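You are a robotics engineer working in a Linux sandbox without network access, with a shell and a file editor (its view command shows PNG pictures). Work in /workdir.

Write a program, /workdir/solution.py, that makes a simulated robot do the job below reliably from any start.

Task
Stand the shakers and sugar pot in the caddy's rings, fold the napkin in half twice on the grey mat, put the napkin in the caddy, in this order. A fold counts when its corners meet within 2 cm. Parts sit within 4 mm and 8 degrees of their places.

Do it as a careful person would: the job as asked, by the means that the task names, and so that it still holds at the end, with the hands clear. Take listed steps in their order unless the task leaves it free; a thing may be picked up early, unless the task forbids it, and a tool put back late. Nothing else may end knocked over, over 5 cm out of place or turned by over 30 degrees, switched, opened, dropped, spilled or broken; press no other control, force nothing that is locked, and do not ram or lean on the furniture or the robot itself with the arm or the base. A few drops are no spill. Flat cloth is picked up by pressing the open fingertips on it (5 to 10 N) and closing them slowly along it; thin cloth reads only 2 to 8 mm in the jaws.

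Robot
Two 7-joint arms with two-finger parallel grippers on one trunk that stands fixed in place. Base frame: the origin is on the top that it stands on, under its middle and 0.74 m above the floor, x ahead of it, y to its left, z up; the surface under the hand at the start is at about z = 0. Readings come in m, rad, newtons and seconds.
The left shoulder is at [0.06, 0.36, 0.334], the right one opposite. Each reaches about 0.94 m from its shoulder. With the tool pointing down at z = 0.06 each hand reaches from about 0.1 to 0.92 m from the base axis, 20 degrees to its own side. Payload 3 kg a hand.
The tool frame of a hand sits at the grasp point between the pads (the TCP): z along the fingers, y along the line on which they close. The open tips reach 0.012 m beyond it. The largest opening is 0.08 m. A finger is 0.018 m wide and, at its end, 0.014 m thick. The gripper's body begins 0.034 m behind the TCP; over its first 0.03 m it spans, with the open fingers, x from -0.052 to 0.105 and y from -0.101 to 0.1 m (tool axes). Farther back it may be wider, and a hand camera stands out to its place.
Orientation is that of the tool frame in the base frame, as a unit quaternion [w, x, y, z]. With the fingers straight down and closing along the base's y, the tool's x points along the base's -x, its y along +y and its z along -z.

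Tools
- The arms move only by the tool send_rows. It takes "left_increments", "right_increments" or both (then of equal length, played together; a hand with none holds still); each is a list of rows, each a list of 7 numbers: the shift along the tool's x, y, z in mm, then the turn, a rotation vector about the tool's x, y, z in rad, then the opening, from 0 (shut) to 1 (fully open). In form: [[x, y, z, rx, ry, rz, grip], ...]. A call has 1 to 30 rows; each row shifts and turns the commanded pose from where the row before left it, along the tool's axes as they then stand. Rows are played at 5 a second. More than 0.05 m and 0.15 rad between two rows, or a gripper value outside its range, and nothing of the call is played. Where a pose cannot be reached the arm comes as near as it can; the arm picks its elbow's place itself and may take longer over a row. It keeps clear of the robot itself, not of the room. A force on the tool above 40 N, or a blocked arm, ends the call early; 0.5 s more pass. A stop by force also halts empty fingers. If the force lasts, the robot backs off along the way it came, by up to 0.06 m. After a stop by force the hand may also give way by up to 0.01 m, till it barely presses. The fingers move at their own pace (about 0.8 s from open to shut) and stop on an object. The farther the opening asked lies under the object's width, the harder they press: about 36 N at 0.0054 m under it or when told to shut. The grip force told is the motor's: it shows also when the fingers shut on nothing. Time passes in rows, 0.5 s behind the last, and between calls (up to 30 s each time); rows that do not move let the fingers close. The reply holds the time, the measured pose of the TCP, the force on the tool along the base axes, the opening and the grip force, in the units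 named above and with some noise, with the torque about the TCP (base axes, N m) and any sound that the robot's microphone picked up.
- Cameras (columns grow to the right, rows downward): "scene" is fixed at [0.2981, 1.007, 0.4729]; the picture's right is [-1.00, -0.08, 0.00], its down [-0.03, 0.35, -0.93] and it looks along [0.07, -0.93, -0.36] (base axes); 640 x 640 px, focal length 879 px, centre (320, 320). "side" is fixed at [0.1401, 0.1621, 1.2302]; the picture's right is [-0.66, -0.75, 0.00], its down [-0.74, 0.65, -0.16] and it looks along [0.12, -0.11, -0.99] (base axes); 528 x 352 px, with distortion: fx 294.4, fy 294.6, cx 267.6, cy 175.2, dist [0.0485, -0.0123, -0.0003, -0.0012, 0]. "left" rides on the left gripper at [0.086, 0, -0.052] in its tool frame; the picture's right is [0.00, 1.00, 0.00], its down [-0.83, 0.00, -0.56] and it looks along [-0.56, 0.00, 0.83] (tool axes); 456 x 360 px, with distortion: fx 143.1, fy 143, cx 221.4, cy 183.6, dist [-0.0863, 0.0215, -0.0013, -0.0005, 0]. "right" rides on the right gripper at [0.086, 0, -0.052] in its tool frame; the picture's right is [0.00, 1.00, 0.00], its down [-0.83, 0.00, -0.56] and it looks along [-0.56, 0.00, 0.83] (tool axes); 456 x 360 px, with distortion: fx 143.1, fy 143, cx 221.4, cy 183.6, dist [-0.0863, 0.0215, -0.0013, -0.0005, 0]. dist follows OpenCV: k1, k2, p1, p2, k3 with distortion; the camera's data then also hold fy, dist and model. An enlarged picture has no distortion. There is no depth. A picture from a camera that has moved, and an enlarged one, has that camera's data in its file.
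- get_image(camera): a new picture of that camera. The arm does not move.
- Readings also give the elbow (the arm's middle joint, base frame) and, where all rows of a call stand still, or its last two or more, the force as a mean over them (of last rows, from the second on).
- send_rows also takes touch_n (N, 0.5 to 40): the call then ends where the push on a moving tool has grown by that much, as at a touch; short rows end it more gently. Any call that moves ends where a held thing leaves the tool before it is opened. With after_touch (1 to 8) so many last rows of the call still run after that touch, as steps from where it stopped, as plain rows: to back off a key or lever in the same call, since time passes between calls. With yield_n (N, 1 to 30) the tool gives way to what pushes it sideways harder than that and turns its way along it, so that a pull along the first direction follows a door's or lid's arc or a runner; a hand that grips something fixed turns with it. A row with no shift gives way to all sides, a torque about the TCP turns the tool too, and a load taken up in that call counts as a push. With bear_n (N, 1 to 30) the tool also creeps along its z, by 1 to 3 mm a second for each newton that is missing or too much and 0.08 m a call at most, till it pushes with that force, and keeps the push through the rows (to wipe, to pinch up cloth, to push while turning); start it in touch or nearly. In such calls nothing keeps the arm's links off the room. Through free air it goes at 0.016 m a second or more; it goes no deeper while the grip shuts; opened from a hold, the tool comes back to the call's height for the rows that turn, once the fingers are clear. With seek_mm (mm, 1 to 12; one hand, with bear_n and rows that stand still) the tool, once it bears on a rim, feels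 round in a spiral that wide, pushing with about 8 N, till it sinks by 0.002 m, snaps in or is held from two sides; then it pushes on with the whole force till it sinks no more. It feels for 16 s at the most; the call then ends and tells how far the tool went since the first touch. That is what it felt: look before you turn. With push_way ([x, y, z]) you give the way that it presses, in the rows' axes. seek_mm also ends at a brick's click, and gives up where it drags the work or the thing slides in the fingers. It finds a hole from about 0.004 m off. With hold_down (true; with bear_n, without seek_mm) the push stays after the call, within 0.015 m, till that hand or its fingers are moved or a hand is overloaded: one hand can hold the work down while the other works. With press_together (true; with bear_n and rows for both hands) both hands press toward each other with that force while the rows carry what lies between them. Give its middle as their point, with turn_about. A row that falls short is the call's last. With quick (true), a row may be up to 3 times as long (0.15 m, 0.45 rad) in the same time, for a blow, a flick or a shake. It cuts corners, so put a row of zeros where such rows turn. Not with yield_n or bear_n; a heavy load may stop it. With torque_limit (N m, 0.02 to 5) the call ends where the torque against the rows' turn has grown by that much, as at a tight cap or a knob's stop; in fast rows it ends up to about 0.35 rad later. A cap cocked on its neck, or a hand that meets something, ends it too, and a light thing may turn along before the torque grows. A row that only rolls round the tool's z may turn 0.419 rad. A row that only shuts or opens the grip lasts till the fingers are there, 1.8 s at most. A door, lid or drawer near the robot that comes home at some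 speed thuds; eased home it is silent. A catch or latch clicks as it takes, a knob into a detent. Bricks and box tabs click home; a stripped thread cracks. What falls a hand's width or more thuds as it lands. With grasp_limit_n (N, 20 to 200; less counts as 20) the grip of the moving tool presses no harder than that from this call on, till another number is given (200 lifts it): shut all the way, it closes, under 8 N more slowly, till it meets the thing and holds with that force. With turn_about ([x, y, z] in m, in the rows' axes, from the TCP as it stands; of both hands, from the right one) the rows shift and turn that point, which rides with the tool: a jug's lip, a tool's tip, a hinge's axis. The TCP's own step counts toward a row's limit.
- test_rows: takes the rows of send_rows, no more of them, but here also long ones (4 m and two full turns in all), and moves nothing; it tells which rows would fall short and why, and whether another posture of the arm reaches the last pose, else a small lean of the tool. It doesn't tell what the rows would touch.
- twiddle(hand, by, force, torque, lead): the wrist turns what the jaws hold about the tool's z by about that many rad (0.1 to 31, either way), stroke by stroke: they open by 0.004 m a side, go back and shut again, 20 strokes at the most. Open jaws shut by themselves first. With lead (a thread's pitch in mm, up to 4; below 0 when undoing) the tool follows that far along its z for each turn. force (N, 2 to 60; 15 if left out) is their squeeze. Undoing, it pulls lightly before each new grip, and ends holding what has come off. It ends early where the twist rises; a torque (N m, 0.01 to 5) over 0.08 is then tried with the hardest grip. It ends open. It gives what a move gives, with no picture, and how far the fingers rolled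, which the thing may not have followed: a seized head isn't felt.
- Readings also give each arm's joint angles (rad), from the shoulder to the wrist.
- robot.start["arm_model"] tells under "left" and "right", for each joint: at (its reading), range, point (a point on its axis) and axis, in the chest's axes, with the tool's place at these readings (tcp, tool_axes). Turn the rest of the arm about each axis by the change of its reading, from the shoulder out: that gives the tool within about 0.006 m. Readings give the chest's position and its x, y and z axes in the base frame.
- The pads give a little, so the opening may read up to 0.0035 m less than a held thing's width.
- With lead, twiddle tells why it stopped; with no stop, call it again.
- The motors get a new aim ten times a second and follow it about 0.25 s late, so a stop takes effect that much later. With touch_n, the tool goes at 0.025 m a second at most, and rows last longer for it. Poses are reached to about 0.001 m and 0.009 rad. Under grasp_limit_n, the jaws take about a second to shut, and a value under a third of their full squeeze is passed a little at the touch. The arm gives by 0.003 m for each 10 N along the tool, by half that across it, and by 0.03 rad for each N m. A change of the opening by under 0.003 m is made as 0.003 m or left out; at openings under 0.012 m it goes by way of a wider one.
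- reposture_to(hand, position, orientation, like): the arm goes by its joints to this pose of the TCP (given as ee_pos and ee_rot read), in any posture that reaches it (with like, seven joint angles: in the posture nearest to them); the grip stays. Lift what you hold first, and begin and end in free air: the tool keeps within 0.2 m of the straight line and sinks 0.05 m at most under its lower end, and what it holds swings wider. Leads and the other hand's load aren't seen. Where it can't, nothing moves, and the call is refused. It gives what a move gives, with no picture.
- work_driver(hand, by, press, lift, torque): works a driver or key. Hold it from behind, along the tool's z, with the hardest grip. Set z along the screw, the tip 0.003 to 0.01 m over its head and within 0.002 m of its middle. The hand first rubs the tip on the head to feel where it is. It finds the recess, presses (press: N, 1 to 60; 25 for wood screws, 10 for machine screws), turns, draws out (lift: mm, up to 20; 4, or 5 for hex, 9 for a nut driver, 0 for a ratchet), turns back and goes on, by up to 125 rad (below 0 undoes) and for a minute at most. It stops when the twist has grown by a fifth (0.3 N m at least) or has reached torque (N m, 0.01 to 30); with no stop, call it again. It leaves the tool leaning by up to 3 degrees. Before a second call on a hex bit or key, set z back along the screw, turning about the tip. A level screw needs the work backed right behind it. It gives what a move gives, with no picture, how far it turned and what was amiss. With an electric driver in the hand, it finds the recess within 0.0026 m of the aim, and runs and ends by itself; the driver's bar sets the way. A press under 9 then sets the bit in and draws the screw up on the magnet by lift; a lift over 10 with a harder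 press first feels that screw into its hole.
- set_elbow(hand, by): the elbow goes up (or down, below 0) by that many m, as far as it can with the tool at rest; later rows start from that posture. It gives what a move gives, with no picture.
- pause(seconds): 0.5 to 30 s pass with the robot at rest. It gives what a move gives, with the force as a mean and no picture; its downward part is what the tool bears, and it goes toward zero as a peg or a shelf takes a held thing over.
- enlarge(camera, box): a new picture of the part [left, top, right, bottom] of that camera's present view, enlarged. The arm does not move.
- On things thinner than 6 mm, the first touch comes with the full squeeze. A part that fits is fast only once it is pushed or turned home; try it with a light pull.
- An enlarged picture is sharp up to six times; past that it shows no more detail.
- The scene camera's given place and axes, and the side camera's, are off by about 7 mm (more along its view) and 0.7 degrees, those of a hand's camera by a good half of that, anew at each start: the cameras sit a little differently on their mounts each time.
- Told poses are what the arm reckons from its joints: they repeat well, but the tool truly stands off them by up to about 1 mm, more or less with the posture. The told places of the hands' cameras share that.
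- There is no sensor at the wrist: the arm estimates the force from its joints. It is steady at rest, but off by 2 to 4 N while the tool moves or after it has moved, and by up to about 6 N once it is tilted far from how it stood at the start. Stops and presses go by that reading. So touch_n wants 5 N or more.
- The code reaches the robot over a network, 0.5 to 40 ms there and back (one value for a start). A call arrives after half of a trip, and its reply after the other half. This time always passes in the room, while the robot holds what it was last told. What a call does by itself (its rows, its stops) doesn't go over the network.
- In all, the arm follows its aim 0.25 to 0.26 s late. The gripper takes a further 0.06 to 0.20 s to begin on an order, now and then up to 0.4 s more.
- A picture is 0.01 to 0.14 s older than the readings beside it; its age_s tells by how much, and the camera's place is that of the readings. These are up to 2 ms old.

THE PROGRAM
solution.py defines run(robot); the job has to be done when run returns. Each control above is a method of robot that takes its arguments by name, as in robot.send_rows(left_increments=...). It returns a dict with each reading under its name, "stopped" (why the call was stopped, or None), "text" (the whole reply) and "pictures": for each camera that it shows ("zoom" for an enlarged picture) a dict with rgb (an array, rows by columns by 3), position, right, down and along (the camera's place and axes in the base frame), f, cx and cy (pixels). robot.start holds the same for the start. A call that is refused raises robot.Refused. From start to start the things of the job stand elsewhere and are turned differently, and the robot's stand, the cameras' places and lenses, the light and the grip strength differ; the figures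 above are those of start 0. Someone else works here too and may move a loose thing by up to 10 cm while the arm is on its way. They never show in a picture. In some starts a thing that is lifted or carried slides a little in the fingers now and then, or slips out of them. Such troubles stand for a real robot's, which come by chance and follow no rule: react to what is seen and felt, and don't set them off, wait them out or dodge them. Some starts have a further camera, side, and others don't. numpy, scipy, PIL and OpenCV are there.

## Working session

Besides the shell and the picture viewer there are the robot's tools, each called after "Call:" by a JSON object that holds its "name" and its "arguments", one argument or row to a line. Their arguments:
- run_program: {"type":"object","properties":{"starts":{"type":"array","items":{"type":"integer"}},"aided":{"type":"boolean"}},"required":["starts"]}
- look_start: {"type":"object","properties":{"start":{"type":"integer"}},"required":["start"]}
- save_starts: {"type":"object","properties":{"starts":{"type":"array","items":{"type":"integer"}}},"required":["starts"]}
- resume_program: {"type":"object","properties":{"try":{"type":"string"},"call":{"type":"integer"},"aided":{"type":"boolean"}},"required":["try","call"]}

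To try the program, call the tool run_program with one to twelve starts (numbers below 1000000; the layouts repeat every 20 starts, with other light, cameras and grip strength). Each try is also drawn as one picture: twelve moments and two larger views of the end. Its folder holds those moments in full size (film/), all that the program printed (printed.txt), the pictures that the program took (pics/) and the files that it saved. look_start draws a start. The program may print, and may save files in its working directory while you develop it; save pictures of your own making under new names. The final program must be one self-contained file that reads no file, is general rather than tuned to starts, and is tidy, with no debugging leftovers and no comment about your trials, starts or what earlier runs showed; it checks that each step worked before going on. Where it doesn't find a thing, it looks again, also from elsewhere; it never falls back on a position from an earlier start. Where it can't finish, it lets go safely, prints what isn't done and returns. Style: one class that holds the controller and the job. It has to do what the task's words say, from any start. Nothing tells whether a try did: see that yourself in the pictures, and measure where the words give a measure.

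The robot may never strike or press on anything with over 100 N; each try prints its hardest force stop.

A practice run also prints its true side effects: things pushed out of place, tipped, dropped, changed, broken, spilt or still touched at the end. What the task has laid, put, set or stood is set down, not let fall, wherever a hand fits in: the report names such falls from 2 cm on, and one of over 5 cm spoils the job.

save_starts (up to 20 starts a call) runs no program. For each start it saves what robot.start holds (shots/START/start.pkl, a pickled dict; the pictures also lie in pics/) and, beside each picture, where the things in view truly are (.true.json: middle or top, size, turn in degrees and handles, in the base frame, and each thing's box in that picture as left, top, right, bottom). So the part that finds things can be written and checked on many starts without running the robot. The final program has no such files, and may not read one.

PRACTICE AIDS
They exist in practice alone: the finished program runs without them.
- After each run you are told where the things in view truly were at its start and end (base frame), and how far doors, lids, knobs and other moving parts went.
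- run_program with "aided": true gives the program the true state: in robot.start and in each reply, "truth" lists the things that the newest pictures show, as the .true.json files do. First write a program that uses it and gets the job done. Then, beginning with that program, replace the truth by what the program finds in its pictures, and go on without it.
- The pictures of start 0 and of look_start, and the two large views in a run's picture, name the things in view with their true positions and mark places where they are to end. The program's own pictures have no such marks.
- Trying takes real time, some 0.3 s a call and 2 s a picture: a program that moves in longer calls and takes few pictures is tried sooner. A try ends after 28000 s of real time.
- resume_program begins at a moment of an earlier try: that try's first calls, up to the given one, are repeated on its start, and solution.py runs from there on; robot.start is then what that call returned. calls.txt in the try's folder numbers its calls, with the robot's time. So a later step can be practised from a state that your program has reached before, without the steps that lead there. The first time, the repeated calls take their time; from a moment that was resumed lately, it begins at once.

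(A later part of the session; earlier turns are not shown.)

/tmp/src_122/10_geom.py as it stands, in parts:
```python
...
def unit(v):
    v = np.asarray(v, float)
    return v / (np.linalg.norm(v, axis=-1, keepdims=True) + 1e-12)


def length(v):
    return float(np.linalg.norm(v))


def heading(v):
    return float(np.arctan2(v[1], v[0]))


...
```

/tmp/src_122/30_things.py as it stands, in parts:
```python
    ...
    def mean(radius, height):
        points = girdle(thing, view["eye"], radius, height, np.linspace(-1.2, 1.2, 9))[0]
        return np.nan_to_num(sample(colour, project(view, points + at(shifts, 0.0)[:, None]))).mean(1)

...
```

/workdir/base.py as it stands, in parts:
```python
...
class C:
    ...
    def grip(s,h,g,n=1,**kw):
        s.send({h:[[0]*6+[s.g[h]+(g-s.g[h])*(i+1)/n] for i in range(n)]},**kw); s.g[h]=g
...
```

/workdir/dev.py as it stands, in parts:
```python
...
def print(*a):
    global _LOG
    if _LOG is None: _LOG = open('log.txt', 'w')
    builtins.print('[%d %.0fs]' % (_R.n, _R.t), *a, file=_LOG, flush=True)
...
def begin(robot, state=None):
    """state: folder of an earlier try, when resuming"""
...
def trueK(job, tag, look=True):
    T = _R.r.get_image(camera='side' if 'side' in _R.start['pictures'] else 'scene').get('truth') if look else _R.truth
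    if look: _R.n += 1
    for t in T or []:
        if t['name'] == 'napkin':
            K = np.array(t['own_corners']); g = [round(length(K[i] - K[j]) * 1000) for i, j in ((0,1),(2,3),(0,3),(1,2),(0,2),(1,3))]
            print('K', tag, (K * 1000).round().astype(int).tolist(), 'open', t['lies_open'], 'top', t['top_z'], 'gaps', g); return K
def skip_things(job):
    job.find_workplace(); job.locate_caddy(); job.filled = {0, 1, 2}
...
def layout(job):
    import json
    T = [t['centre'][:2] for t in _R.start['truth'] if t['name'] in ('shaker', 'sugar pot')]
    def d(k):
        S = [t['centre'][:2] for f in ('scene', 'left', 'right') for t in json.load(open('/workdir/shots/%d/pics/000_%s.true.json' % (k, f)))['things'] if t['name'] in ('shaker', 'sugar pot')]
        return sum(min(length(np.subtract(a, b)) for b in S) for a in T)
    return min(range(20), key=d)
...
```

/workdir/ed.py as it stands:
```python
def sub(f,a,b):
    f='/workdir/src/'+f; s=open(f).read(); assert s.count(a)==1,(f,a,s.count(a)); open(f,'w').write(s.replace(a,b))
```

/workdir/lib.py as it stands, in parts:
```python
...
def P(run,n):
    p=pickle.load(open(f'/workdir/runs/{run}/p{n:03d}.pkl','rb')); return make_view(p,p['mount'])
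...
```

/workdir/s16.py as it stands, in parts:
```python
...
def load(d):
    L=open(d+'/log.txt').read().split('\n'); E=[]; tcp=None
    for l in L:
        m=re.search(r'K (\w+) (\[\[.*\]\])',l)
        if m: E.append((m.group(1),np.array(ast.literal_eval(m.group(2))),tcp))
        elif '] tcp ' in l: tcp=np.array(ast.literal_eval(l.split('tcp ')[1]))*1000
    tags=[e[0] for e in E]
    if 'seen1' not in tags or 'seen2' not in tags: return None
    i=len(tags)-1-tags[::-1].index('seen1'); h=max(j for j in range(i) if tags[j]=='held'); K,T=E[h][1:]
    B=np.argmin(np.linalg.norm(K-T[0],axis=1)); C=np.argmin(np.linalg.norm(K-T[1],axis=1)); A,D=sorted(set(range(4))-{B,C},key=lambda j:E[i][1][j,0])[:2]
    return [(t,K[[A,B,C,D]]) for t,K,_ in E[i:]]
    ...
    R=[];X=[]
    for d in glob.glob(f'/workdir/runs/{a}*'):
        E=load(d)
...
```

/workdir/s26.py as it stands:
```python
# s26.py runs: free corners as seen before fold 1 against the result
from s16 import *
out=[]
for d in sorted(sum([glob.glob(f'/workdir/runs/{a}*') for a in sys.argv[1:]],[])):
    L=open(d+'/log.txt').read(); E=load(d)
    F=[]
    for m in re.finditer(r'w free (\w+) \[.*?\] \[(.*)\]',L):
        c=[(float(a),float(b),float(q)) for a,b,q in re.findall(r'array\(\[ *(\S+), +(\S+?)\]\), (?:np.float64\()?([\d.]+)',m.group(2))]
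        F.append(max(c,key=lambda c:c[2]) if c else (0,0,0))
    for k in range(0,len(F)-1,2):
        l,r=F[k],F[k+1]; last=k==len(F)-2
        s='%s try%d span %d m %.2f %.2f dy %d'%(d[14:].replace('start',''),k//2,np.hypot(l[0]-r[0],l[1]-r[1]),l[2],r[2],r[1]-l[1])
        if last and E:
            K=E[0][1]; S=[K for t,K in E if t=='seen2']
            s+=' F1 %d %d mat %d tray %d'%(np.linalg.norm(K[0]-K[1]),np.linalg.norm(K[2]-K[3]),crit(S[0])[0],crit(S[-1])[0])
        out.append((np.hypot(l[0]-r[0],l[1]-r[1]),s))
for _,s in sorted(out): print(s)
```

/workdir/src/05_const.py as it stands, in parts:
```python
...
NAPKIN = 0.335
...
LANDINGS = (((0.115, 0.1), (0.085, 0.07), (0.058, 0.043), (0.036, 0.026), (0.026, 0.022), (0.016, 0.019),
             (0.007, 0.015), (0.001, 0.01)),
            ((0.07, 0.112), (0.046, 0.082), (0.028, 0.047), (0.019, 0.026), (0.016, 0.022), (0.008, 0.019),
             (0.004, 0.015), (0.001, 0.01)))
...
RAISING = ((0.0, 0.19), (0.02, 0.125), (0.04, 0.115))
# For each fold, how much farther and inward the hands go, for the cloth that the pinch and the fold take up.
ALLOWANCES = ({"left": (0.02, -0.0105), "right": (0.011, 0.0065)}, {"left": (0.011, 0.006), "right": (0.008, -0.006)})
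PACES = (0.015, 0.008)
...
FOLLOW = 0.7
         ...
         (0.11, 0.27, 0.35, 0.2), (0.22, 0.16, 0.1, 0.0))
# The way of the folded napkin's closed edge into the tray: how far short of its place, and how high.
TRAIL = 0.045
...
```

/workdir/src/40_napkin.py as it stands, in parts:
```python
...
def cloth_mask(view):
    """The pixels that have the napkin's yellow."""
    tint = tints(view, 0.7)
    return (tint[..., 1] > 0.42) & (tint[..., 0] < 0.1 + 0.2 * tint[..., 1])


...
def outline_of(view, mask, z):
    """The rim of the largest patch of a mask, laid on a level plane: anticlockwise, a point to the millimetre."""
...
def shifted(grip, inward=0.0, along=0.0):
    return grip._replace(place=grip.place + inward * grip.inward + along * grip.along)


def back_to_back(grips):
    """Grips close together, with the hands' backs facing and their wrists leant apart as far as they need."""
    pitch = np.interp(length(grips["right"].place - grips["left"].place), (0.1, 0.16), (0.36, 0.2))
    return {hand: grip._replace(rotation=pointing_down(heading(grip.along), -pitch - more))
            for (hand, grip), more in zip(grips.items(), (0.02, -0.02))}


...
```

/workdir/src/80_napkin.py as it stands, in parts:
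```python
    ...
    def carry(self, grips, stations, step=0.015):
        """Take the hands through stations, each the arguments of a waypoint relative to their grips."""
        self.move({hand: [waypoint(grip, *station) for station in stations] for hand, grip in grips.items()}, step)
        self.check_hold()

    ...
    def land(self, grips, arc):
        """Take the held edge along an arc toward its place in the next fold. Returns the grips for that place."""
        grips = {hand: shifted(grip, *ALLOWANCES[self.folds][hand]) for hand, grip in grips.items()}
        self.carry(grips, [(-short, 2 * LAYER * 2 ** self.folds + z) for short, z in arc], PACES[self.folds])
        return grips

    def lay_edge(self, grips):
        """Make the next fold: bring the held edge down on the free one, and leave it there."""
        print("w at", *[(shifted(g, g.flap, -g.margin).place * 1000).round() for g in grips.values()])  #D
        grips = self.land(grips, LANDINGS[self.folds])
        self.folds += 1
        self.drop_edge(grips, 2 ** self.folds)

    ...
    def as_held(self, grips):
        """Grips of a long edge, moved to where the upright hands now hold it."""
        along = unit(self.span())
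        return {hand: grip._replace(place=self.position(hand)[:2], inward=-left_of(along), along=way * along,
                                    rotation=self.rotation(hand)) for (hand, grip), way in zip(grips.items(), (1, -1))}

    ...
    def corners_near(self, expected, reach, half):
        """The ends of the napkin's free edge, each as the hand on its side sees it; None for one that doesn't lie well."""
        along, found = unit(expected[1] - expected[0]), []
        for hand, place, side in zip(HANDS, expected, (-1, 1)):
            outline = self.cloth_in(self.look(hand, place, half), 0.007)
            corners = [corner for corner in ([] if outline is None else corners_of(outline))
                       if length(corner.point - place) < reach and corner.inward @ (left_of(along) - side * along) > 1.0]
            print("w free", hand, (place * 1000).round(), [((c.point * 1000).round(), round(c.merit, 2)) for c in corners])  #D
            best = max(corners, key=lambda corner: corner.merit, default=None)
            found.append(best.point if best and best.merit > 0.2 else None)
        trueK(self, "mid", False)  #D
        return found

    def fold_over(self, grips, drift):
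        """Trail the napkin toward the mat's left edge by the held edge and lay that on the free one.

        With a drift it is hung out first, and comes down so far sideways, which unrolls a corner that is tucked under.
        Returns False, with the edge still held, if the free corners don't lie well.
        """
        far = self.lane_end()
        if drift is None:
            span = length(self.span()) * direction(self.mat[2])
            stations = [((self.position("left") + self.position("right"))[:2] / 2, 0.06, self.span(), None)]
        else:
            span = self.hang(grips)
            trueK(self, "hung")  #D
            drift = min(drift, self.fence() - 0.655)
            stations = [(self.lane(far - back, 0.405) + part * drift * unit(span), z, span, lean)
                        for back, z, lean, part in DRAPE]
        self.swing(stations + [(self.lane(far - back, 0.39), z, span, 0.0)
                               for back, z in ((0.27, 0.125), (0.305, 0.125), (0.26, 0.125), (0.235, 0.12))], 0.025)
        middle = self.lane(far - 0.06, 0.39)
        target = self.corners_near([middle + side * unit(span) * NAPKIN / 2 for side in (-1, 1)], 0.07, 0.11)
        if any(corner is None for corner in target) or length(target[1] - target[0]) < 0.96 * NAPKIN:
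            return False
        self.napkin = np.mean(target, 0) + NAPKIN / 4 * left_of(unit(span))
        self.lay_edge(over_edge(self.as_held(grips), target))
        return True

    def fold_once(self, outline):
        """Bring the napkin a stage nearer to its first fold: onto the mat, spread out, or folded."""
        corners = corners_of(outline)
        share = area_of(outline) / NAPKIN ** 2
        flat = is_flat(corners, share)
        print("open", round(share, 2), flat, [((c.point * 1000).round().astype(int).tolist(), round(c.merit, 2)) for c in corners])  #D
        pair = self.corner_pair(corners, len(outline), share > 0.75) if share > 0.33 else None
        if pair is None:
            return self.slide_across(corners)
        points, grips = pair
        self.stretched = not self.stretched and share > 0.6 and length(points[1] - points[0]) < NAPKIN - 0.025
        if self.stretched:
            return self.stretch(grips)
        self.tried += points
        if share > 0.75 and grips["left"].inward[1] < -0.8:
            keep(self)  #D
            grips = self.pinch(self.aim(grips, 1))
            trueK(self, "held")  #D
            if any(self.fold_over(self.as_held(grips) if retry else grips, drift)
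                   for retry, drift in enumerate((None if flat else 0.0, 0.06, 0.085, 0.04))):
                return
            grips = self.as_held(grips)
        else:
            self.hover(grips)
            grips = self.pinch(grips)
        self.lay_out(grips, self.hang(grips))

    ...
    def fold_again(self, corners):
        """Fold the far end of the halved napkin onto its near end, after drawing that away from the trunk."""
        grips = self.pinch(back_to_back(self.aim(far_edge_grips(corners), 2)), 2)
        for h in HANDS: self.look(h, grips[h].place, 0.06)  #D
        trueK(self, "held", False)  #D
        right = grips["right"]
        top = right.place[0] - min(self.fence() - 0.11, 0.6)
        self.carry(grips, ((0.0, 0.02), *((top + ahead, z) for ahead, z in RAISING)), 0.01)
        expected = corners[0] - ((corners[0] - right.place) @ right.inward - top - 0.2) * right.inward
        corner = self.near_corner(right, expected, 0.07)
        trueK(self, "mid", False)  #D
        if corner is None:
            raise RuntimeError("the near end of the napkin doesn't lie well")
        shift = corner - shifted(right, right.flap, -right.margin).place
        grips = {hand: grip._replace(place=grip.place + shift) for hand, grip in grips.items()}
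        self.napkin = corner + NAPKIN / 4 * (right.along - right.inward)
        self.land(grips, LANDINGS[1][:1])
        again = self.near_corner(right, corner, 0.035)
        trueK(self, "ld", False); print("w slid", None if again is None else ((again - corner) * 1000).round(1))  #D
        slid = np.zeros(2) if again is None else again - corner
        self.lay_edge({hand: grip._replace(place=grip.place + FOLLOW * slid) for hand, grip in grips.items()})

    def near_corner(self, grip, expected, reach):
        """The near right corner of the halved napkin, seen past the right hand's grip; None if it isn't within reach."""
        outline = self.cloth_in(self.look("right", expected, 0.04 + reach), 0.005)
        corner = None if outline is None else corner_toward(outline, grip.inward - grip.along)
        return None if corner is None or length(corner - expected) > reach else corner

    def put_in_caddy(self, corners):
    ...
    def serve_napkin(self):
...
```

View /workdir/v/m1.png

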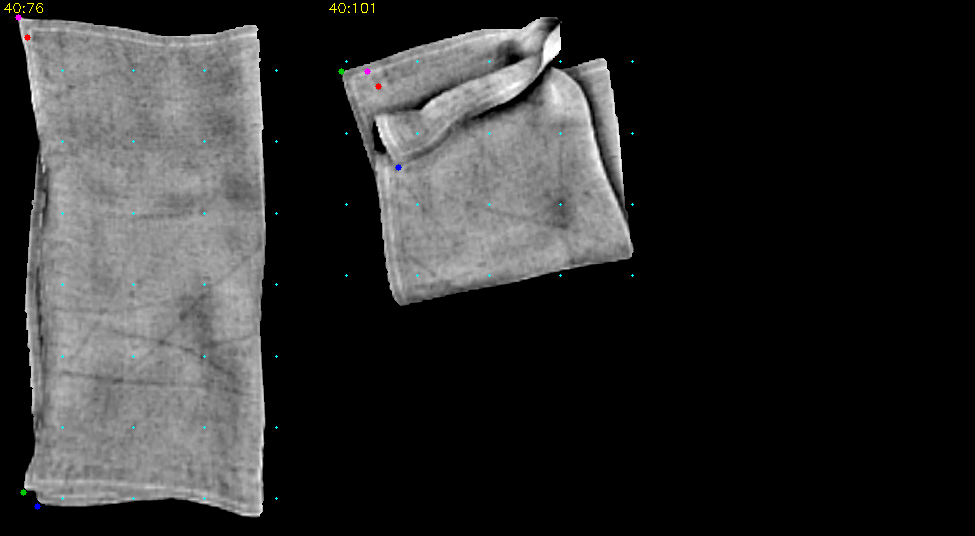

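```bash
cd /workdir && cat > s29.py <<'E'
# s29.py runs: turning of the lower half at the mid look against the result
from lib import *
import sys,glob,re,ast
from s16 import load
R=[]
for d in sorted(sum([glob.glob(f'/workdir/runs/{a}*') for a in sys.argv[1:]],[])):
    E=load(d); L=open(d+'/log.txt').read().split('\n')
    if not E or sum('K seen0' in l for l in L)>3: continue
    G={}
    for t,K in E: G.setdefault(t,K)
    i=max(k for k,l in enumerate(L) if 'K seen1' in l); j=[k for k,l in enumerate(L) if k>i and 'K mid' in l][0]
    run=d.split('/')[-1]; n=[int(re.match(r'\[(\d+)',l).group(1)) for l in L[:j] if '   pic ' in l][-1]
    v=P(run,n); o=outline_of(v,cloth_mask(v),0.005); tip=np.argmax(o@[-1,-1])
    a=[heading(unit(np.subtract(*[o[(tip+w*np.arange(s,s+20))%len(o)].mean(0) for s in (70,14)]))) for w in (1,-1)]
    q=np.array(ast.literal_eval(re.search(r'shape 1 (\[\[.*\]\])',[l for l in L if 'shape 1' in l][-1]).group(1)))
    e=G['seen2']; m=G['mid']; b=G['aimed']
    r=[(m[0]-b[0])[1],np.degrees(a[0]),np.degrees(a[1])-90,np.degrees(heading(q[1]-q[0])),np.degrees(heading(q[3]-q[0]))-90,(G['laid'][0]-m[0])[0],(G['laid'][0]-m[0])[1],*(b[1]-b[0])[:2],*(e[1]-e[0])[:2],*(e[2]-e[0])[:2],*(e[3]-e[0])[:2]]
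    if np.abs(r[-4:]).max()<40: R.append((r,run.replace('start','')))
H='dAy side near side0 near0 slx sly b0x b0y Bx By Cx Cy Dx Dy'.split(); print(' '*6,*['%5s'%h for h in H])
for r,n in sorted(R): print(n,*['%5d'%x for x in r])
X=np.array([r for r,n in R]); print('std   ',*['%5.1f'%x for x in X.std(0)])
for k in (5,12,14): print('c %-4s'%H[k],*['%5.1f'%x for x in np.corrcoef(X.T)[k]])
E
python3 s29.py 135 136 137 138 139
```

```text
         dAy  side  near side0 near0   slx   sly   b0x   b0y    Bx    By    Cx    Cy    Dx    Dy
138_41   -33    12     1     0    -4   -20    -1    -9    -1   -16    -2   -20    10    -1     3
136_42   -29     8    -1     3     0    -9     1    -8    -8    -8   -10    -2   -15    -9    -6
136_50   -28    13     2     1    -2   -16    -4    -9    -1   -12    -6   -17     3     5    -5
136_41   -24    11     0     1    -2   -21    -1   -10    -1   -14    -2     2     8    14    -1
137_46   -21     7    -2     2    -1    -2     1    -7    -6    -7   -10    -1   -12     6   -12
137_50   -19     7    -3     1    -4   -12    -1   -10    -7   -14    -9   -22    -2   -12    -4
135_41   -18     4    -5     1    -3    -3     1    -9    -3    -9    -6    -7    -2    -3    -5
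136_44   -16     7    -4     1    -2    -2    -1    -8   -10    -7   -11    -4   -18     2   -12
139_46   -15    11     1     2     0   -18     0    -4     2    -3    -1    -3    12    10   -11
138_50   -14     4    -6     0    -3    -2     0   -10    -5   -11    -5   -13   -10    -2   -12
138_45   -14     7    -3     1    -3    -8     0    -7    -4    -8    -4   -12     0    -6    -8
138_47   -14     7    -3     1    -3    -1     0    -7    -8    -8   -11   -10   -10     4   -16
137_45   -14     8    -3     0    -3    -7     1    -9    -6   -12    -8    -9    -9     8   -11
137_40   -12     4    -4     1    -3    -5    -2   -11    -2   -13    -3   -14    -6    -3    -7
135_45   -12     6    -3     1    -1    -2     0    -8    -8    -8    -8    -7   -13     3   -11
135_50   -11     6    -4     1    -3    -4    -2    -9    -9    -9   -10     0    -7    -5   -10
135_53   -10     7    -2     3     0     0    -3    -9    -2   -11    -3   -10    -2    -5    -3
136_45    -9     2    -7     0    -2   -14     4    -9    -3   -10    -2     6   -11     0     8
136_43    -9     6    -3     0    -3    -6     0   -12    -3   -13    -3    -5   -13     2    -6
138_51    -9     7    -1     2     0     0     0    -7    -7    -6    -8   -12   -15     1   -14
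136_46    -9    10    -1     2    -1   -10     4   -10    -3   -11    -6     9   -18    11   -21
137_42    -8     5    -4     1    -2    -4     0    -8    -8    -9    -8    -6   -10     4   -10
135_46    -6     5    -5     0    -3     0     0   -12    -7   -10    -8    -3   -17     6   -14
138_46    -5     3    -5     2    -2    -3     2   -10    -4   -11    -4    -7    -8    -1    -8
138_43    -5     6    -3     2    -1    -7     2    -9    -8   -11    -7    -6   -15     1   -12
139_44    -5     8    -3     2    -1    -1     0    -6   -13    -6   -14    -8   -21     0   -18
138_42    -2     3    -6     2    -2    -7    -1   -10    -6   -11    -5   -11    -6     2    -7
138_44    -2     6    -3     1    -2    -2     0    -8    -6    -8    -7    -7    -5     5   -10
136_47    -1     4    -6     1    -2    -9     2    -8    -5    -8    -6    -7    -2     4    -9
136_48     0     6    -2     2    -1    -1     1    -7   -10    -5   -11    -3   -13     6   -15
135_44     1     3    -5     2    -1     3     1    -7    -8    -9    -8    -4   -10     6    -8
137_43     1     6    -4     3    -1     0     0    -9   -10    -8   -12    -4   -14     5   -15
138_48     1     6    -3     0    -4    -1     1   -10     0   -11    -3    -6    -4     2    -9
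136_40     3     4    -5     1    -2    -1     0    -8    -5    -7    -5    -8    -8     0   -11
137_48     3     6    -4     2    -1    -6     5    -8    -6    -9    -5    -9    -8     3   -14
138_49     3     6    -4     0    -4     0     0    -9    -3   -10    -2   -13    -6    -6    -8
137_49     3     6    -3     0    -3    -3     0   -11    -8   -11   -10    -9   -17     2    -8
137_41     4     4    -6     0    -3     0     0   -11    -4   -11    -5   -10    -6    -6    -3
135_42     4     6    -4     2    -1   -11     5    -9    -3   -10    -3    -8   -11     2   -13
135_40     5     3    -6     1    -1    -1     1    -9    -6    -8    -6   -11    -5    -4    -4
139_48     6     5    -5     2    -2    -1     1    -9    -6   -10    -6   -11    -9    -3   -10
139_41     8     8    -2     4     0    -2     0    -9    -7   -10    -7    -8   -12     2    -7
137_44    10     3    -5     2     0     0     1    -6    -8    -6    -9    -9    -6     2    -9
136_49    12     5    -4     2    -1     0     0   -10    -5   -10    -5   -13    -9    -5    -3
135_48    14     4    -8     1    -2    -5     4   -11    -3    -7    -5   -13    -7    -4    -9
139_45    22     7    -4     5     0     0     0    -8    -6    -9    -6   -14    -8    -7    -1
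137_47    26     6   -20     3     0    -8     4    -8    -8    -8   -10   -28   -13   -18    -3
139_49    35     7    -1     5     2    -3     0    -4    10    -4    10   -20   -10    -3     3
std     13.5   2.4   3.2   1.1   1.3   5.6   1.8   1.7   3.7   2.6   3.8   6.6   6.8   5.9   5.5
c slx    0.5  -0.5  -0.3   0.2   0.1   1.0  -0.0   0.0  -0.4   0.4  -0.3  -0.0  -0.6  -0.2  -0.3
c Cy    -0.3   0.3   0.3  -0.2  -0.2  -0.6  -0.3   0.1   0.5  -0.2   0.5  -0.2   1.0   0.0   0.5
c Dy     0.1  -0.0  -0.1   0.0   0.1  -0.3  -0.2  -0.1   0.5  -0.3   0.5  -0.3   0.5  -0.4   1.0
```

```bash
cd /workdir && python3 - <<'E'
from ed import sub
s=open('src/80_napkin.py').read()
a=s.index('        self.carry(grips, ((0.0, 0.02), *((top'); b=s.index('    def near_corner(')
sub('80_napkin.py',s[a:b],'''        expected = corners[0] - ((corners[0] - right.place) @ right.inward - top - 0.2) * right.inward
        self.carry(grips, [(0.0, 0.02)], 0.01)
        for tries_left in (2, 1, 0):
            self.carry(grips, [(top + ahead, z) for ahead, z in RAISING], 0.01)
            corner = self.near_corner(right, expected, 0.07)
            trueK(self, "mid", False)  #D
            if corner is None:
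                raise RuntimeError("the near end of the napkin doesn't lie well")
            self.napkin = corner + NAPKIN / 4 * (right.along - right.inward)
            over = moved(grips, corner - shifted(right, right.flap, -right.margin).place)
            self.land(over, LANDINGS[1][:1])
            again = self.near_corner(right, corner, 0.035)
            trueK(self, "ld", False); print("w slid", None if again is None else ((again - corner) * 1000).round(1))  #D
            slid = np.zeros(2) if again is None else again - corner
            if REHEARSE and tries_left == 2: self.land(moved(over, slid), LANDINGS[1][1:3]); continue  #D
            if length(slid) < 0.012 or not tries_left:
                return self.lay_edge(moved(over, FOLLOW * slid))
            self.land(moved(over, slid), LANDINGS[1][1:3])

''')
sub('80_napkin.py','''        """Fold the far end of the halved napkin onto its near end, after drawing that away from the trunk."""
''','''        """Fold the far end of the halved napkin onto its near end, after drawing that away from the trunk.

        If the cloth is so stiff that it pushes its near end away, it is bent over once and raised anew.
        """
''')
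sub('40_napkin.py','''def back_to_back(grips):''','''def moved(grips, shift):
    return {hand: grip._replace(place=grip.place + shift) for hand, grip in grips.items()}


def back_to_back(grips):''')
sub('80_napkin.py','''            best = max(corners, key=lambda corner: corner.merit, default=None)
            found.append(best.point if best and best.merit > 0.2 else None)
''','''            best = max(corners, key=lambda corner: corner.merit, default=None)
            found.append(best if best and best.merit > 0.2 else None)
''')
sub('80_napkin.py','def fold_over(self, grips, drift):','def fold_over(self, grips, drift, least):')
sub('80_napkin.py',"Returns False, with the edge still held, if the free corners don't lie well.","Returns False, with the edge still held, if the free edge has less than a part of its length.")
s=open('src/80_napkin.py').read()
a=s.index('        target = self.corners_near('); b=s.index('        self.napkin = np.mean(target, 0)')
sub('80_napkin.py',s[a:b],'''        free = self.corners_near([middle + side * unit(span) * NAPKIN / 2 for side in (-1, 1)], 0.07, 0.11)
        if not all(free) or length(free[1].point - free[0].point) < least * NAPKIN:
            return False
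        target = [corner.point for corner in free]
        if length(target[1] - target[0]) < 0.96 * NAPKIN:
            worse = int(free[1].merit < free[0].merit)
            target[worse] = target[1 - worse] + 0.99 * NAPKIN * unit(target[worse] - target[1 - worse])
''')
s=open('src/80_napkin.py').read()
a=s.index('            if any(self.fold_over('); b=s.index('                return\n            grips = self.as_held(grips)')
sub('80_napkin.py',s[a:b],'''            if any(self.fold_over(self.as_held(grips) if retry else grips, *way)
                   for retry, way in enumerate(((None, 0.96),) * flat + DRIFTS)):
''')
sub('05_const.py','# The way of the folded','''# The drifts that are tried in turn, each with the part of its length that the free edge must have after it.
DRIFTS = ((0.06, 0.96), (0.085, 0.96), (0.0, 0.96), (0.085, 0.91))
REHEARSE = False  #D
# The way of the folded''')
sub('05_const.py','{"left": (0.011, 0.006), "right": (0.008, -0.006)}','{"left": (0.011, 0.003), "right": (0.008, -0.003)}')
E
cat > e.py <<'E'
@guarded
def run(robot):
    global REHEARSE
    job = begin(robot); REHEARSE = V = layout(job) % 2; print('VAR', V)
    skip_things(job); job.serve_napkin()
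E
sh mk.sh
```

```text
(no output)
```

Call:
{"name": "run_program", "arguments": {
  "starts": [40,41,42,43,44,45,46,47,48,49,50,51],
  "aided": true
}}

```text
start 40: the program ran to its end; ended at 237 s after 111 calls; force stops 0; side effects: none; picture: runs/140_start40/film.png
truly, at the start (base frame, m): shaker middle [0.137, 0.21, 0.037], turned 102.0 degrees; shaker middle [0.464, 0.287, 0.037], turned 108.0 degrees; sugar pot middle [0.249, 0.316, 0.037], turned 91.0 degrees; napkin middle [0.276, 0.108, 0.014], its own corners [[0.219, 0.187, 0.001], [0.19, 0.031, 0.001], [0.351, 0.022, 0.001], [0.353, 0.205, 0.001]], 30% lying open; grey mat top [0.4, -0.285, 0.0], turned 90.0 degrees; caddy top [0.575, 0.125, 0.005], turned 90.0 degrees; caddy middle [0.544, 0.125, 0.013], turned 90.0 degrees
truly, at the end (base frame, m): shaker middle [0.137, 0.21, 0.037], turned 102.0 degrees; shaker middle [0.464, 0.287, 0.037], turned 108.0 degrees; sugar pot middle [0.249, 0.316, 0.037], turned 91.0 degrees; napkin middle [0.576, 0.12, 0.011], its own corners [[0.506, 0.02, 0.009], [0.519, 0.02, 0.006], [0.499, 0.044, 0.015], [0.499, 0.039, 0.006]], 24% lying open; grey mat top [0.4, -0.285, 0.0], turned 90.0 degrees; caddy top [0.575, 0.125, 0.005], turned 90.0 degrees; caddy middle [0.544, 0.125, 0.013], turned 90.0 degrees

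start 41: the program ran to its end; ended at 263 s after 124 calls; force stops 0; side effects: none; picture: runs/140_start41/film.png
truly, at the start (base frame, m): shaker middle [0.232, 0.28, 0.037], turned 112.0 degrees; shaker middle [0.421, 0.312, 0.037], turned 122.0 degrees; sugar pot middle [0.34, 0.346, 0.037], turned 117.0 degrees; napkin middle [0.276, 0.108, 0.014], its own corners [[0.219, 0.187, 0.001], [0.19, 0.031, 0.001], [0.351, 0.022, 0.001], [0.353, 0.205, 0.001]], 30% lying open; grey mat top [0.4, -0.285, 0.0], turned 90.0 degrees; caddy top [0.575, 0.125, 0.005], turned 90.0 degrees; caddy middle [0.544, 0.125, 0.013], turned 90.0 degrees
truly, at the end (base frame, m): shaker middle [0.232, 0.28, 0.037], turned 112.0 degrees; shaker middle [0.421, 0.312, 0.037], turned 122.0 degrees; sugar pot middle [0.34, 0.346, 0.037], turned 117.0 degrees; napkin middle [0.577, 0.121, 0.01], its own corners [[0.515, 0.021, 0.009], [0.529, 0.021, 0.006], [0.504, 0.033, 0.016], [0.502, 0.04, 0.006]], 26% lying open; grey mat top [0.4, -0.285, 0.0], turned 90.0 degrees; caddy top [0.575, 0.125, 0.005], turned 90.0 degrees; caddy middle [0.544, 0.125, 0.013], turned 90.0 degrees

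start 42: the program ran to its end; ended at 251 s after 119 calls; force stops 0; side effects: none; picture: runs/140_start42/film.png
truly, at the start (base frame, m): shaker middle [0.093, 0.122, 0.037], turned 121.0 degrees; shaker middle [0.362, 0.236, 0.037], turned 91.0 degrees; sugar pot middle [0.284, 0.255, 0.037], turned 125.0 degrees; napkin middle [0.276, 0.108, 0.014], its own corners [[0.219, 0.187, 0.001], [0.19, 0.031, 0.001], [0.351, 0.022, 0.001], [0.353, 0.205, 0.001]], 30% lying open; grey mat top [0.4, -0.285, 0.0], turned 90.0 degrees; caddy top [0.575, 0.125, 0.005], turned 90.0 degrees; caddy middle [0.544, 0.125, 0.013], turned 90.0 degrees
truly, at the end (base frame, m): shaker middle [0.093, 0.122, 0.037], turned 121.0 degrees; shaker middle [0.362, 0.236, 0.037], turned 91.0 degrees; sugar pot middle [0.284, 0.255, 0.037], turned 125.0 degrees; napkin middle [0.571, 0.127, 0.011], its own corners [[0.491, 0.042, 0.006], [0.504, 0.044, 0.006], [0.495, 0.044, 0.016], [0.49, 0.043, 0.006]], 24% lying open; grey mat top [0.4, -0.285, 0.0], turned 90.0 degrees; caddy top [0.575, 0.125, 0.005], turned 90.0 degrees; caddy middle [0.544, 0.125, 0.013], turned 90.0 degrees

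start 43: the program ran to its end; ended at 456 s after 229 calls; force stops 1, the hardest at 40 N; side effects: none; picture: runs/140_start43/film.png
truly, at the start (base frame, m): shaker middle [0.132, 0.166, 0.037], turned 78.0 degrees; shaker middle [0.346, 0.255, 0.037], turned 122.0 degrees; sugar pot middle [0.369, 0.358, 0.037], turned 122.0 degrees; napkin middle [0.276, 0.108, 0.014], its own corners [[0.219, 0.187, 0.001], [0.19, 0.031, 0.001], [0.351, 0.022, 0.001], [0.353, 0.205, 0.001]], 30% lying open; grey mat top [0.4, -0.285, 0.0], turned 90.0 degrees; caddy top [0.575, 0.125, 0.005], turned 90.0 degrees; caddy middle [0.544, 0.125, 0.013], turned 90.0 degrees
truly, at the end (base frame, m): shaker middle [0.132, 0.166, 0.037], turned 78.0 degrees; shaker middle [0.346, 0.255, 0.037], turned 122.0 degrees; sugar pot middle [0.369, 0.358, 0.037], turned 122.0 degrees; napkin middle [0.449, -0.199, 0.004], its own corners [[0.284, -0.294, 0.003], [0.314, -0.295, 0.019], [0.564, -0.265, 0.017], [0.591, -0.256, 0.001]], 42% lying open; grey mat top [0.4, -0.285, 0.0], turned 90.0 degrees; caddy top [0.575, 0.125, 0.005], turned 90.0 degrees; pink t-shirt middle [0.287, -0.716, 0.033], its own corners (two of the hem, then the upper outer ends) [[0.271, -0.763, 0.001], [0.274, -0.698, 0.001], [0.27, -0.63, 0.001], [0.326, -0.78, 0.001]], the middle of its top edge [0.284, -0.672, 0.04], 18% lying open; folded purple t-shirt middle [0.541, -0.694, 0.052], turned -90.0 degrees; folded purple t-shirt middle [0.547, -0.7, 0.031], turned -89.0 degrees; folded purple t-shirt middle [0.55, -0.695, 0.01], turned -91.0 degrees
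EXC RuntimeError: the napkin isn't folded and in the caddy

start 44: the program ran to its end; ended at 245 s after 116 calls; force stops 0; side effects: none; picture: runs/140_start44/film.png
truly, at the start (base frame, m): shaker middle [0.144, 0.21, 0.037], turned 123.0 degrees; shaker middle [0.272, 0.238, 0.037], turned 83.0 degrees; sugar pot middle [0.324, 0.335, 0.037], turned 128.0 degrees; napkin middle [0.276, 0.108, 0.014], its own corners [[0.219, 0.187, 0.001], [0.19, 0.031, 0.001], [0.351, 0.022, 0.001], [0.353, 0.205, 0.001]], 30% lying open; grey mat top [0.4, -0.285, 0.0], turned 90.0 degrees; caddy top [0.575, 0.125, 0.005], turned 90.0 degrees; caddy middle [0.544, 0.125, 0.013], turned 90.0 degrees
truly, at the end (base frame, m): shaker middle [0.144, 0.21, 0.037], turned 123.0 degrees; shaker middle [0.272, 0.238, 0.037], turned 83.0 degrees; sugar pot middle [0.324, 0.335, 0.037], turned 128.0 degrees; napkin middle [0.572, 0.121, 0.011], its own corners [[0.499, 0.029, 0.006], [0.516, 0.024, 0.006], [0.499, 0.043, 0.015], [0.492, 0.037, 0.006]], 25% lying open; grey mat top [0.4, -0.285, 0.0], turned 90.0 degrees; caddy top [0.575, 0.125, 0.005], turned 90.0 degrees; caddy middle [0.544, 0.125, 0.013], turned 90.0 degrees

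start 45: the program ran to its end; ended at 246 s after 116 calls; force stops 0; side effects: none; picture: runs/140_start45/film.png
truly, at the start (base frame, m): shaker middle [0.239, 0.242, 0.037], turned 112.0 degrees; shaker middle [0.349, 0.246, 0.037], turned 105.0 degrees; sugar pot middle [0.331, 0.344, 0.037], turned 70.0 degrees; napkin middle [0.276, 0.108, 0.014], its own corners [[0.219, 0.187, 0.001], [0.19, 0.031, 0.001], [0.351, 0.022, 0.001], [0.353, 0.205, 0.001]], 30% lying open; grey mat top [0.4, -0.285, 0.0], turned 90.0 degrees; caddy top [0.575, 0.125, 0.005], turned 90.0 degrees; caddy middle [0.544, 0.125, 0.013], turned 90.0 degrees
truly, at the end (base frame, m): shaker middle [0.239, 0.242, 0.037], turned 112.0 degrees; shaker middle [0.349, 0.246, 0.037], turned 105.0 degrees; sugar pot middle [0.331, 0.344, 0.037], turned 70.0 degrees; napkin middle [0.571, 0.127, 0.011], its own corners [[0.493, 0.04, 0.006], [0.505, 0.041, 0.006], [0.496, 0.048, 0.018], [0.488, 0.046, 0.006]], 24% lying open; grey mat top [0.4, -0.285, 0.0], turned 90.0 degrees; caddy top [0.575, 0.125, 0.005], turned 90.0 degrees; caddy middle [0.544, 0.125, 0.013], turned 90.0 degrees

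start 46: the program ran to its end; ended at 261 s after 119 calls; force stops 0; side effects: none; picture: runs/140_start46/film.png
truly, at the start (base frame, m): shaker middle [0.125, 0.162, 0.037], turned 93.0 degrees; shaker middle [0.314, 0.233, 0.037], turned 103.0 degrees; sugar pot middle [0.402, 0.348, 0.037], turned 111.0 degrees; napkin middle [0.276, 0.108, 0.014], its own corners [[0.219, 0.187, 0.001], [0.19, 0.031, 0.001], [0.351, 0.022, 0.001], [0.353, 0.205, 0.001]], 30% lying open; grey mat top [0.4, -0.285, 0.0], turned 90.0 degrees; caddy top [0.575, 0.125, 0.005], turned 90.0 degrees; caddy middle [0.544, 0.125, 0.013], turned 90.0 degrees
truly, at the end (base frame, m): shaker middle [0.125, 0.162, 0.037], turned 93.0 degrees; shaker middle [0.314, 0.233, 0.037], turned 103.0 degrees; sugar pot middle [0.402, 0.348, 0.037], turned 111.0 degrees; napkin middle [0.571, 0.127, 0.011], its own corners [[0.494, 0.039, 0.006], [0.506, 0.042, 0.006], [0.496, 0.044, 0.016], [0.492, 0.039, 0.006]], 25% lying open; grey mat top [0.4, -0.285, 0.0], turned 90.0 degrees; caddy top [0.575, 0.125, 0.005], turned 90.0 degrees; caddy middle [0.544, 0.125, 0.013], turned 90.0 degrees

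start 47: the program ran to its end; ended at 257 s after 124 calls; force stops 0; side effects: none; picture: runs/140_start47/film.png
truly, at the start (base frame, m): shaker middle [0.125, 0.198, 0.037], turned 65.0 degrees; shaker middle [0.417, 0.291, 0.037], turned 123.0 degrees; sugar pot middle [0.284, 0.267, 0.037], turned 100.0 degrees; napkin middle [0.276, 0.108, 0.014], its own corners [[0.219, 0.187, 0.001], [0.19, 0.031, 0.001], [0.351, 0.022, 0.001], [0.353, 0.205, 0.001]], 30% lying open; grey mat top [0.4, -0.285, 0.0], turned 90.0 degrees; caddy top [0.575, 0.125, 0.005], turned 90.0 degrees; caddy middle [0.544, 0.125, 0.013], turned 90.0 degrees
truly, at the end (base frame, m): shaker middle [0.125, 0.198, 0.037], turned 65.0 degrees; shaker middle [0.417, 0.291, 0.037], turned 123.0 degrees; sugar pot middle [0.284, 0.267, 0.037], turned 100.0 degrees; napkin middle [0.57, 0.125, 0.01], its own corners [[0.489, 0.052, 0.006], [0.505, 0.035, 0.006], [0.483, 0.053, 0.018], [0.481, 0.053, 0.006]], 25% lying open; grey mat top [0.4, -0.285, 0.0], turned 90.0 degrees; caddy top [0.575, 0.125, 0.005], turned 90.0 degrees; caddy middle [0.544, 0.125, 0.013], turned 90.0 degrees

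start 48: the program ran to its end; ended at 268 s after 130 calls; force stops 0; side effects: none; picture: runs/140_start48/film.png
truly, at the start (base frame, m): shaker middle [0.129, 0.158, 0.037], turned 82.0 degrees; shaker middle [0.293, 0.255, 0.037], turned 126.0 degrees; sugar pot middle [0.411, 0.356, 0.037], turned 107.0 degrees; napkin middle [0.276, 0.108, 0.014], its own corners [[0.219, 0.187, 0.001], [0.19, 0.031, 0.001], [0.351, 0.022, 0.001], [0.353, 0.205, 0.001]], 30% lying open; grey mat top [0.4, -0.285, 0.0], turned 90.0 degrees; caddy top [0.575, 0.125, 0.005], turned 90.0 degrees; caddy middle [0.544, 0.125, 0.013], turned 90.0 degrees
truly, at the end (base frame, m): shaker middle [0.129, 0.158, 0.037], turned 82.0 degrees; shaker middle [0.293, 0.255, 0.037], turned 126.0 degrees; sugar pot middle [0.411, 0.356, 0.037], turned 107.0 degrees; napkin middle [0.564, 0.126, 0.011], its own corners [[0.471, 0.057, 0.006], [0.494, 0.043, 0.006], [0.479, 0.056, 0.014], [0.465, 0.06, 0.007]], 24% lying open; grey mat top [0.4, -0.285, 0.0], turned 90.0 degrees; caddy top [0.575, 0.125, 0.005], turned 90.0 degrees; caddy middle [0.544, 0.125, 0.013], turned 90.0 degrees

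start 49: the program ran to its end; ended at 259 s after 125 calls; force stops 0; side effects: none; picture: runs/140_start49/film.png
truly, at the start (base frame, m): shaker middle [0.17, 0.244, 0.037], turned 77.0 degrees; shaker middle [0.234, 0.257, 0.037], turned 87.0 degrees; sugar pot middle [0.266, 0.326, 0.037], turned 115.0 degrees; napkin middle [0.276, 0.108, 0.014], its own corners [[0.219, 0.187, 0.001], [0.19, 0.031, 0.001], [0.351, 0.022, 0.001], [0.353, 0.205, 0.001]], 30% lying open; grey mat top [0.4, -0.285, 0.0], turned 90.0 degrees; caddy top [0.575, 0.125, 0.005], turned 90.0 degrees; caddy middle [0.544, 0.125, 0.013], turned 90.0 degrees
truly, at the end (base frame, m): shaker middle [0.17, 0.244, 0.037], turned 77.0 degrees; shaker middle [0.234, 0.257, 0.037], turned 87.0 degrees; sugar pot middle [0.266, 0.326, 0.037], turned 115.0 degrees; napkin middle [0.57, 0.126, 0.01], its own corners [[0.494, 0.036, 0.006], [0.508, 0.04, 0.006], [0.495, 0.041, 0.015], [0.492, 0.036, 0.006]], 24% lying open; grey mat top [0.4, -0.285, 0.0], turned 90.0 degrees; caddy top [0.575, 0.125, 0.005], turned 90.0 degrees; caddy middle [0.544, 0.125, 0.013], turned 90.0 degrees

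start 50: the program ran to its end; ended at 270 s after 132 calls; force stops 0; side effects: none; picture: runs/140_start50/film.png
truly, at the start (base frame, m): shaker middle [0.123, 0.161, 0.037], turned 78.0 degrees; shaker middle [0.362, 0.247, 0.037], turned 99.0 degrees; sugar pot middle [0.377, 0.341, 0.037], turned 104.0 degrees; napkin middle [0.276, 0.108, 0.014], its own corners [[0.219, 0.187, 0.001], [0.19, 0.031, 0.001], [0.351, 0.022, 0.001], [0.353, 0.205, 0.001]], 30% lying open; grey mat top [0.4, -0.285, 0.0], turned 90.0 degrees; caddy top [0.575, 0.125, 0.005], turned 90.0 degrees; caddy middle [0.544, 0.125, 0.013], turned 90.0 degrees
truly, at the end (base frame, m): shaker middle [0.123, 0.161, 0.037], turned 78.0 degrees; shaker middle [0.362, 0.247, 0.037], turned 99.0 degrees; sugar pot middle [0.377, 0.341, 0.037], turned 104.0 degrees; napkin middle [0.568, 0.124, 0.01], its own corners [[0.493, 0.04, 0.007], [0.503, 0.036, 0.006], [0.487, 0.046, 0.025], [0.479, 0.05, 0.006]], 26% lying open; grey mat top [0.4, -0.285, 0.0], turned 90.0 degrees; caddy top [0.575, 0.125, 0.005], turned 90.0 degrees; caddy middle [0.544, 0.125, 0.013], turned 90.0 degrees

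start 51: the program ran to its end; ended at 274 s after 129 calls; force stops 0; side effects: none; picture: runs/140_start51/film.png
truly, at the start (base frame, m): shaker middle [0.244, 0.311, 0.037], turned 69.0 degrees; shaker middle [0.311, 0.247, 0.037], turned 105.0 degrees; sugar pot middle [0.321, 0.332, 0.037], turned 118.0 degrees; napkin middle [0.276, 0.108, 0.014], its own corners [[0.219, 0.187, 0.001], [0.19, 0.031, 0.001], [0.351, 0.022, 0.001], [0.353, 0.205, 0.001]], 30% lying open; grey mat top [0.4, -0.285, 0.0], turned 90.0 degrees; caddy top [0.575, 0.125, 0.005], turned 90.0 degrees; caddy middle [0.544, 0.125, 0.013], turned 90.0 degrees
truly, at the end (base frame, m): shaker middle [0.244, 0.311, 0.037], turned 69.0 degrees; shaker middle [0.311, 0.247, 0.037], turned 105.0 degrees; sugar pot middle [0.321, 0.332, 0.037], turned 118.0 degrees; napkin middle [0.575, 0.121, 0.011], its own corners [[0.497, 0.029, 0.006], [0.513, 0.032, 0.006], [0.505, 0.039, 0.018], [0.492, 0.038, 0.014]], 25% lying open; grey mat top [0.4, -0.285, 0.0], turned 90.0 degrees; caddy top [0.575, 0.125, 0.005], turned 90.0 degrees; caddy middle [0.544, 0.125, 0.013], turned 90.0 degrees
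```

```bash
cd /workdir && python3 s12.py 140 | cut -c1-170; python3 s26.py 140 | sort | cut -c1-50; for d in runs/140*; do echo -n "${d:14} "; grep -h "w slid" $d/log.txt | cut -d']' -f2 | cut -c9- | tr '\n' ' '; echo; done;  python3 s27.py 140 | cut -c1-120; grep "Trouble\|K seen1\|shape" runs/140_start43/log.txt | head -8 | cut -c1-130
```

```text
40 0: n2 F1 12,12 |(-8 -8 1)(-6 -4 2)(0 -7 13) 14 w28 |(-13 0 3)(-20 19 0)(-20 24 9) 32
41 1: n3 F1 12,13 |(-8 -6 0)(-15 8 1)(-7 0 13) 17 w94 |(-14 0 3)(-27 19 0)(-25 12 10) 33
42 0: n3 F1 12,13 |(-11 -5 0)(-13 -4 1)(-4 -5 13) 15 w37 |(-13 -2 0)(-14 -1 0)(-9 0 10) 14
43 1: n5 F1 34,32 T T7  the napkin isn't where it was
44 0: n2 F1 12,14 |(-13 -7 0)(-17 -3 0)(-4 -2 11) 17 w31 |(-17 5 0)(-24 13 0)(-17 19 9) 27
45 1: n2 F1 13,15 |(-9 -11 0)(-12 -4 1)(-5 -5 11) 14 w59 |(-12 -1 0)(-17 5 0)(-9 7 12) 17
46 0: n3 F1 13,14 |(-9 -9 0)(-11 -9 1)(-4 -6 14) 15 w43 |(-12 -3 0)(-14 -3 0)(-10 2 10) 14
47 1: n3 F1 12,16 |(-8 -3 0)(-14 -4 1)(-4 -6 14) 16 w28 |(-16 17 0)(-24 18 0)(-22 18 12) 30
48 0: n3 F1 15,16 |(-15 -6 0)(-19 -5 0)(1 -1 12) 23 w28 |(-23 14 0)(-29 17 1)(-15 13 8) 33
49 1: n3 F1 17,15 |(-10 -13 0)(-12 -15 0)(-4 -10 13) 19 w38 |(-14 -4 0)(-16 -4 0)(-13 1 9) 16
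50 0: n2 F1 9,26 |(-6 -5 1)(-20 4 0)(-6 -3 19) 24 w53 |(-10 4 1)(-24 14 0)(-16 10 19) 27
51 1: n3 F1 11,14 |(-13 -9 0)(-13 -9 11)(6 -9 12) 22 w28 |(-16 -3 0)(-21 6 8)(-8 7 12) 23
140_40 try0 span 332 m 0.86 0.92 dy 11 F1 12 12 ma
140_41 try0 span 332 m 0.90 0.98 dy 9 F1 12 13 mat
140_42 try0 span 333 m 0.84 0.92 dy 7 F1 12 13 mat
140_43 try0 span 293 m 0.92 0.92 dy 9
140_43 try1 span 294 m 0.90 0.89 dy 11
140_43 try2 span 292 m 0.90 0.85 dy -1
140_43 try3 span 301 m 0.90 0.32 dy 11
140_43 try4 span 320 m 0.91 0.76 dy 40
140_43 try5 span 321 m 0.89 0.74 dy 44
140_43 try6 span 319 m 0.90 0.75 dy 22
140_43 try7 span 321 m 0.92 0.74 dy 42
140_44 try0 span 331 m 0.84 0.96 dy 7 F1 12 14 mat
140_45 try0 span 330 m 0.89 0.94 dy 11 F1 13 15 ma
140_46 try0 span 332 m 0.90 0.95 dy 9 F1 13 14 mat
140_47 try0 span 333 m 0.84 0.94 dy 15 F1 12 16 ma
140_48 try0 span 331 m 0.89 0.96 dy 12 F1 15 16 ma
140_49 try0 span 333 m 0.89 0.91 dy 10 F1 17 15 ma
140_50 try0 span 312 m 0.90 0.71 dy -4
140_50 try1 span 315 m 0.89 0.68 dy 2
140_50 try2 span 309 m 0.91 0.54 dy -16
140_50 try3 span 312 m 0.91 0.57 dy 5 F1 9 26 mat 
140_51 try0 span 331 m 0.89 0.91 dy 9 F1 11 14 mat
40 [-1.7 -0.5 
41 [-1.8 -1.8 [-1.4 -2.  
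42 [-3.  -1.2 
43 
44 [-12.3   0.5 [-10.9  -0.2 
45 [-2.2 -1.3 [-2.4 -2.3 
46 [-1.7 -1.6 
47 [-1.4  0.1 [-1.6 -0.8 
48 [-20.3  -0.8 [-15.   -2.4 [-14.5  -3.6 
49 [-1.4 -0.1 [-1.2  0.1 
50 [-1.1 -0.2 
51 [-12.8  -1.1 [-12.8   0.2 [-12.   -0.1 
         top   wl   wr Caim Daim   Ch   Dh   Cz   Dz  dAh   Cl  Clz  Dlz  dAl  dAe   zl   ze  C-D  Dze
140_50     0  3.1  3.1   -3  -19  -10    8   47   12    2   24   40   10    0    4   40   20  -14   20
140_44     1  3.6  2.6  -11    2    0    3   39   14   -1   35   37   13   -6    4   38   24  -13   12
140_46     2  3.0  2.2  -10    2   -3   11   42   12   -6   31   40   13   -1    4   40   18   -7   15
140_42     3  3.2  2.3   -9    3    0   11   40   12   -7   36   40   12   -1    3   40   17   -9   14
140_47     4  2.7  2.3   -8    5    0   11   37   11    0   33   37   10    0    3   37   20  -10   15
140_41     4  3.6  2.8   -7    4    0   12   38   11   -4   36   37    9    2    3   37   19   -8   14
140_49     5  3.2  2.6  -10    2   -3    9   41   11   -6   32   40   12    0    4   40   19   -8   14
140_45     5  4.9  2.8  -12    2   -3   12   41   11   -3   31   38    9    4    4   38   19   -7   12
140_51     7  3.2  3.4  -10    3    4    0   21   12    0   40   19    9   -6    4   31   20  -19   13
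140_48    10  2.5  2.5  -11    4    0    8   40   17    3   36   40   14    0    6   40   19  -20   13
140_40    11  3.1  2.8   -8    3    0   14   39   11   -6   33   36    9    4    2   36   18   -6   14
std      3.2  0.6  0.3  2.4  6.4  3.6  4.1  6.1  1.7  3.4  3.9  5.8  1.8  3.1  1.0  2.6  1.7  4.7  2.1
corr     1.0 -0.2  0.2 -0.4  0.5  0.5  0.1 -0.4  0.2 -0.0  0.5 -0.3 -0.1  0.3  0.0 -0.4 -0.3 -0.2 -0.5
[102 192s] Trouble: stopped in row 15 (right hand): the force on the tool passed its limit at 40 N (the readings are from after th
[164 310s] K seen1 [[284, -294, 3], [314, -296, 18], [564, -267, 16], [591, -255, 1]] open 0.42 top 0.025 gaps [34, 33, 309, 252, 
[164 310s] shape 1 [[282, -299], [608, -267], [557, -107], [283, -137]] [ -8.   0. -60.  -6.] 0.957
[171 329s] K seen1 [[284, -294, 3], [314, -295, 19], [564, -265, 17], [591, -256, 1]] open 0.42 top 0.024 gaps [34, 33, 309, 252, 
[171 329s] shape 1 [[282, -300], [608, -262], [556, -107], [285, -134]] [ -7.  -4. -62.  -2.] 0.965
[174 334s] Trouble: the napkin isn't where it was
[181 351s] K seen1 [[284, -294, 3], [314, -295, 19], [564, -265, 17], [591, -256, 1]] open 0.42 top 0.024 gaps [34, 33, 309, 252, 
[181 351s] shape 1 [[281, -301], [608, -262], [556, -107], [285, -134]] [ -6.  -4. -63.  -1.] 0.96
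```

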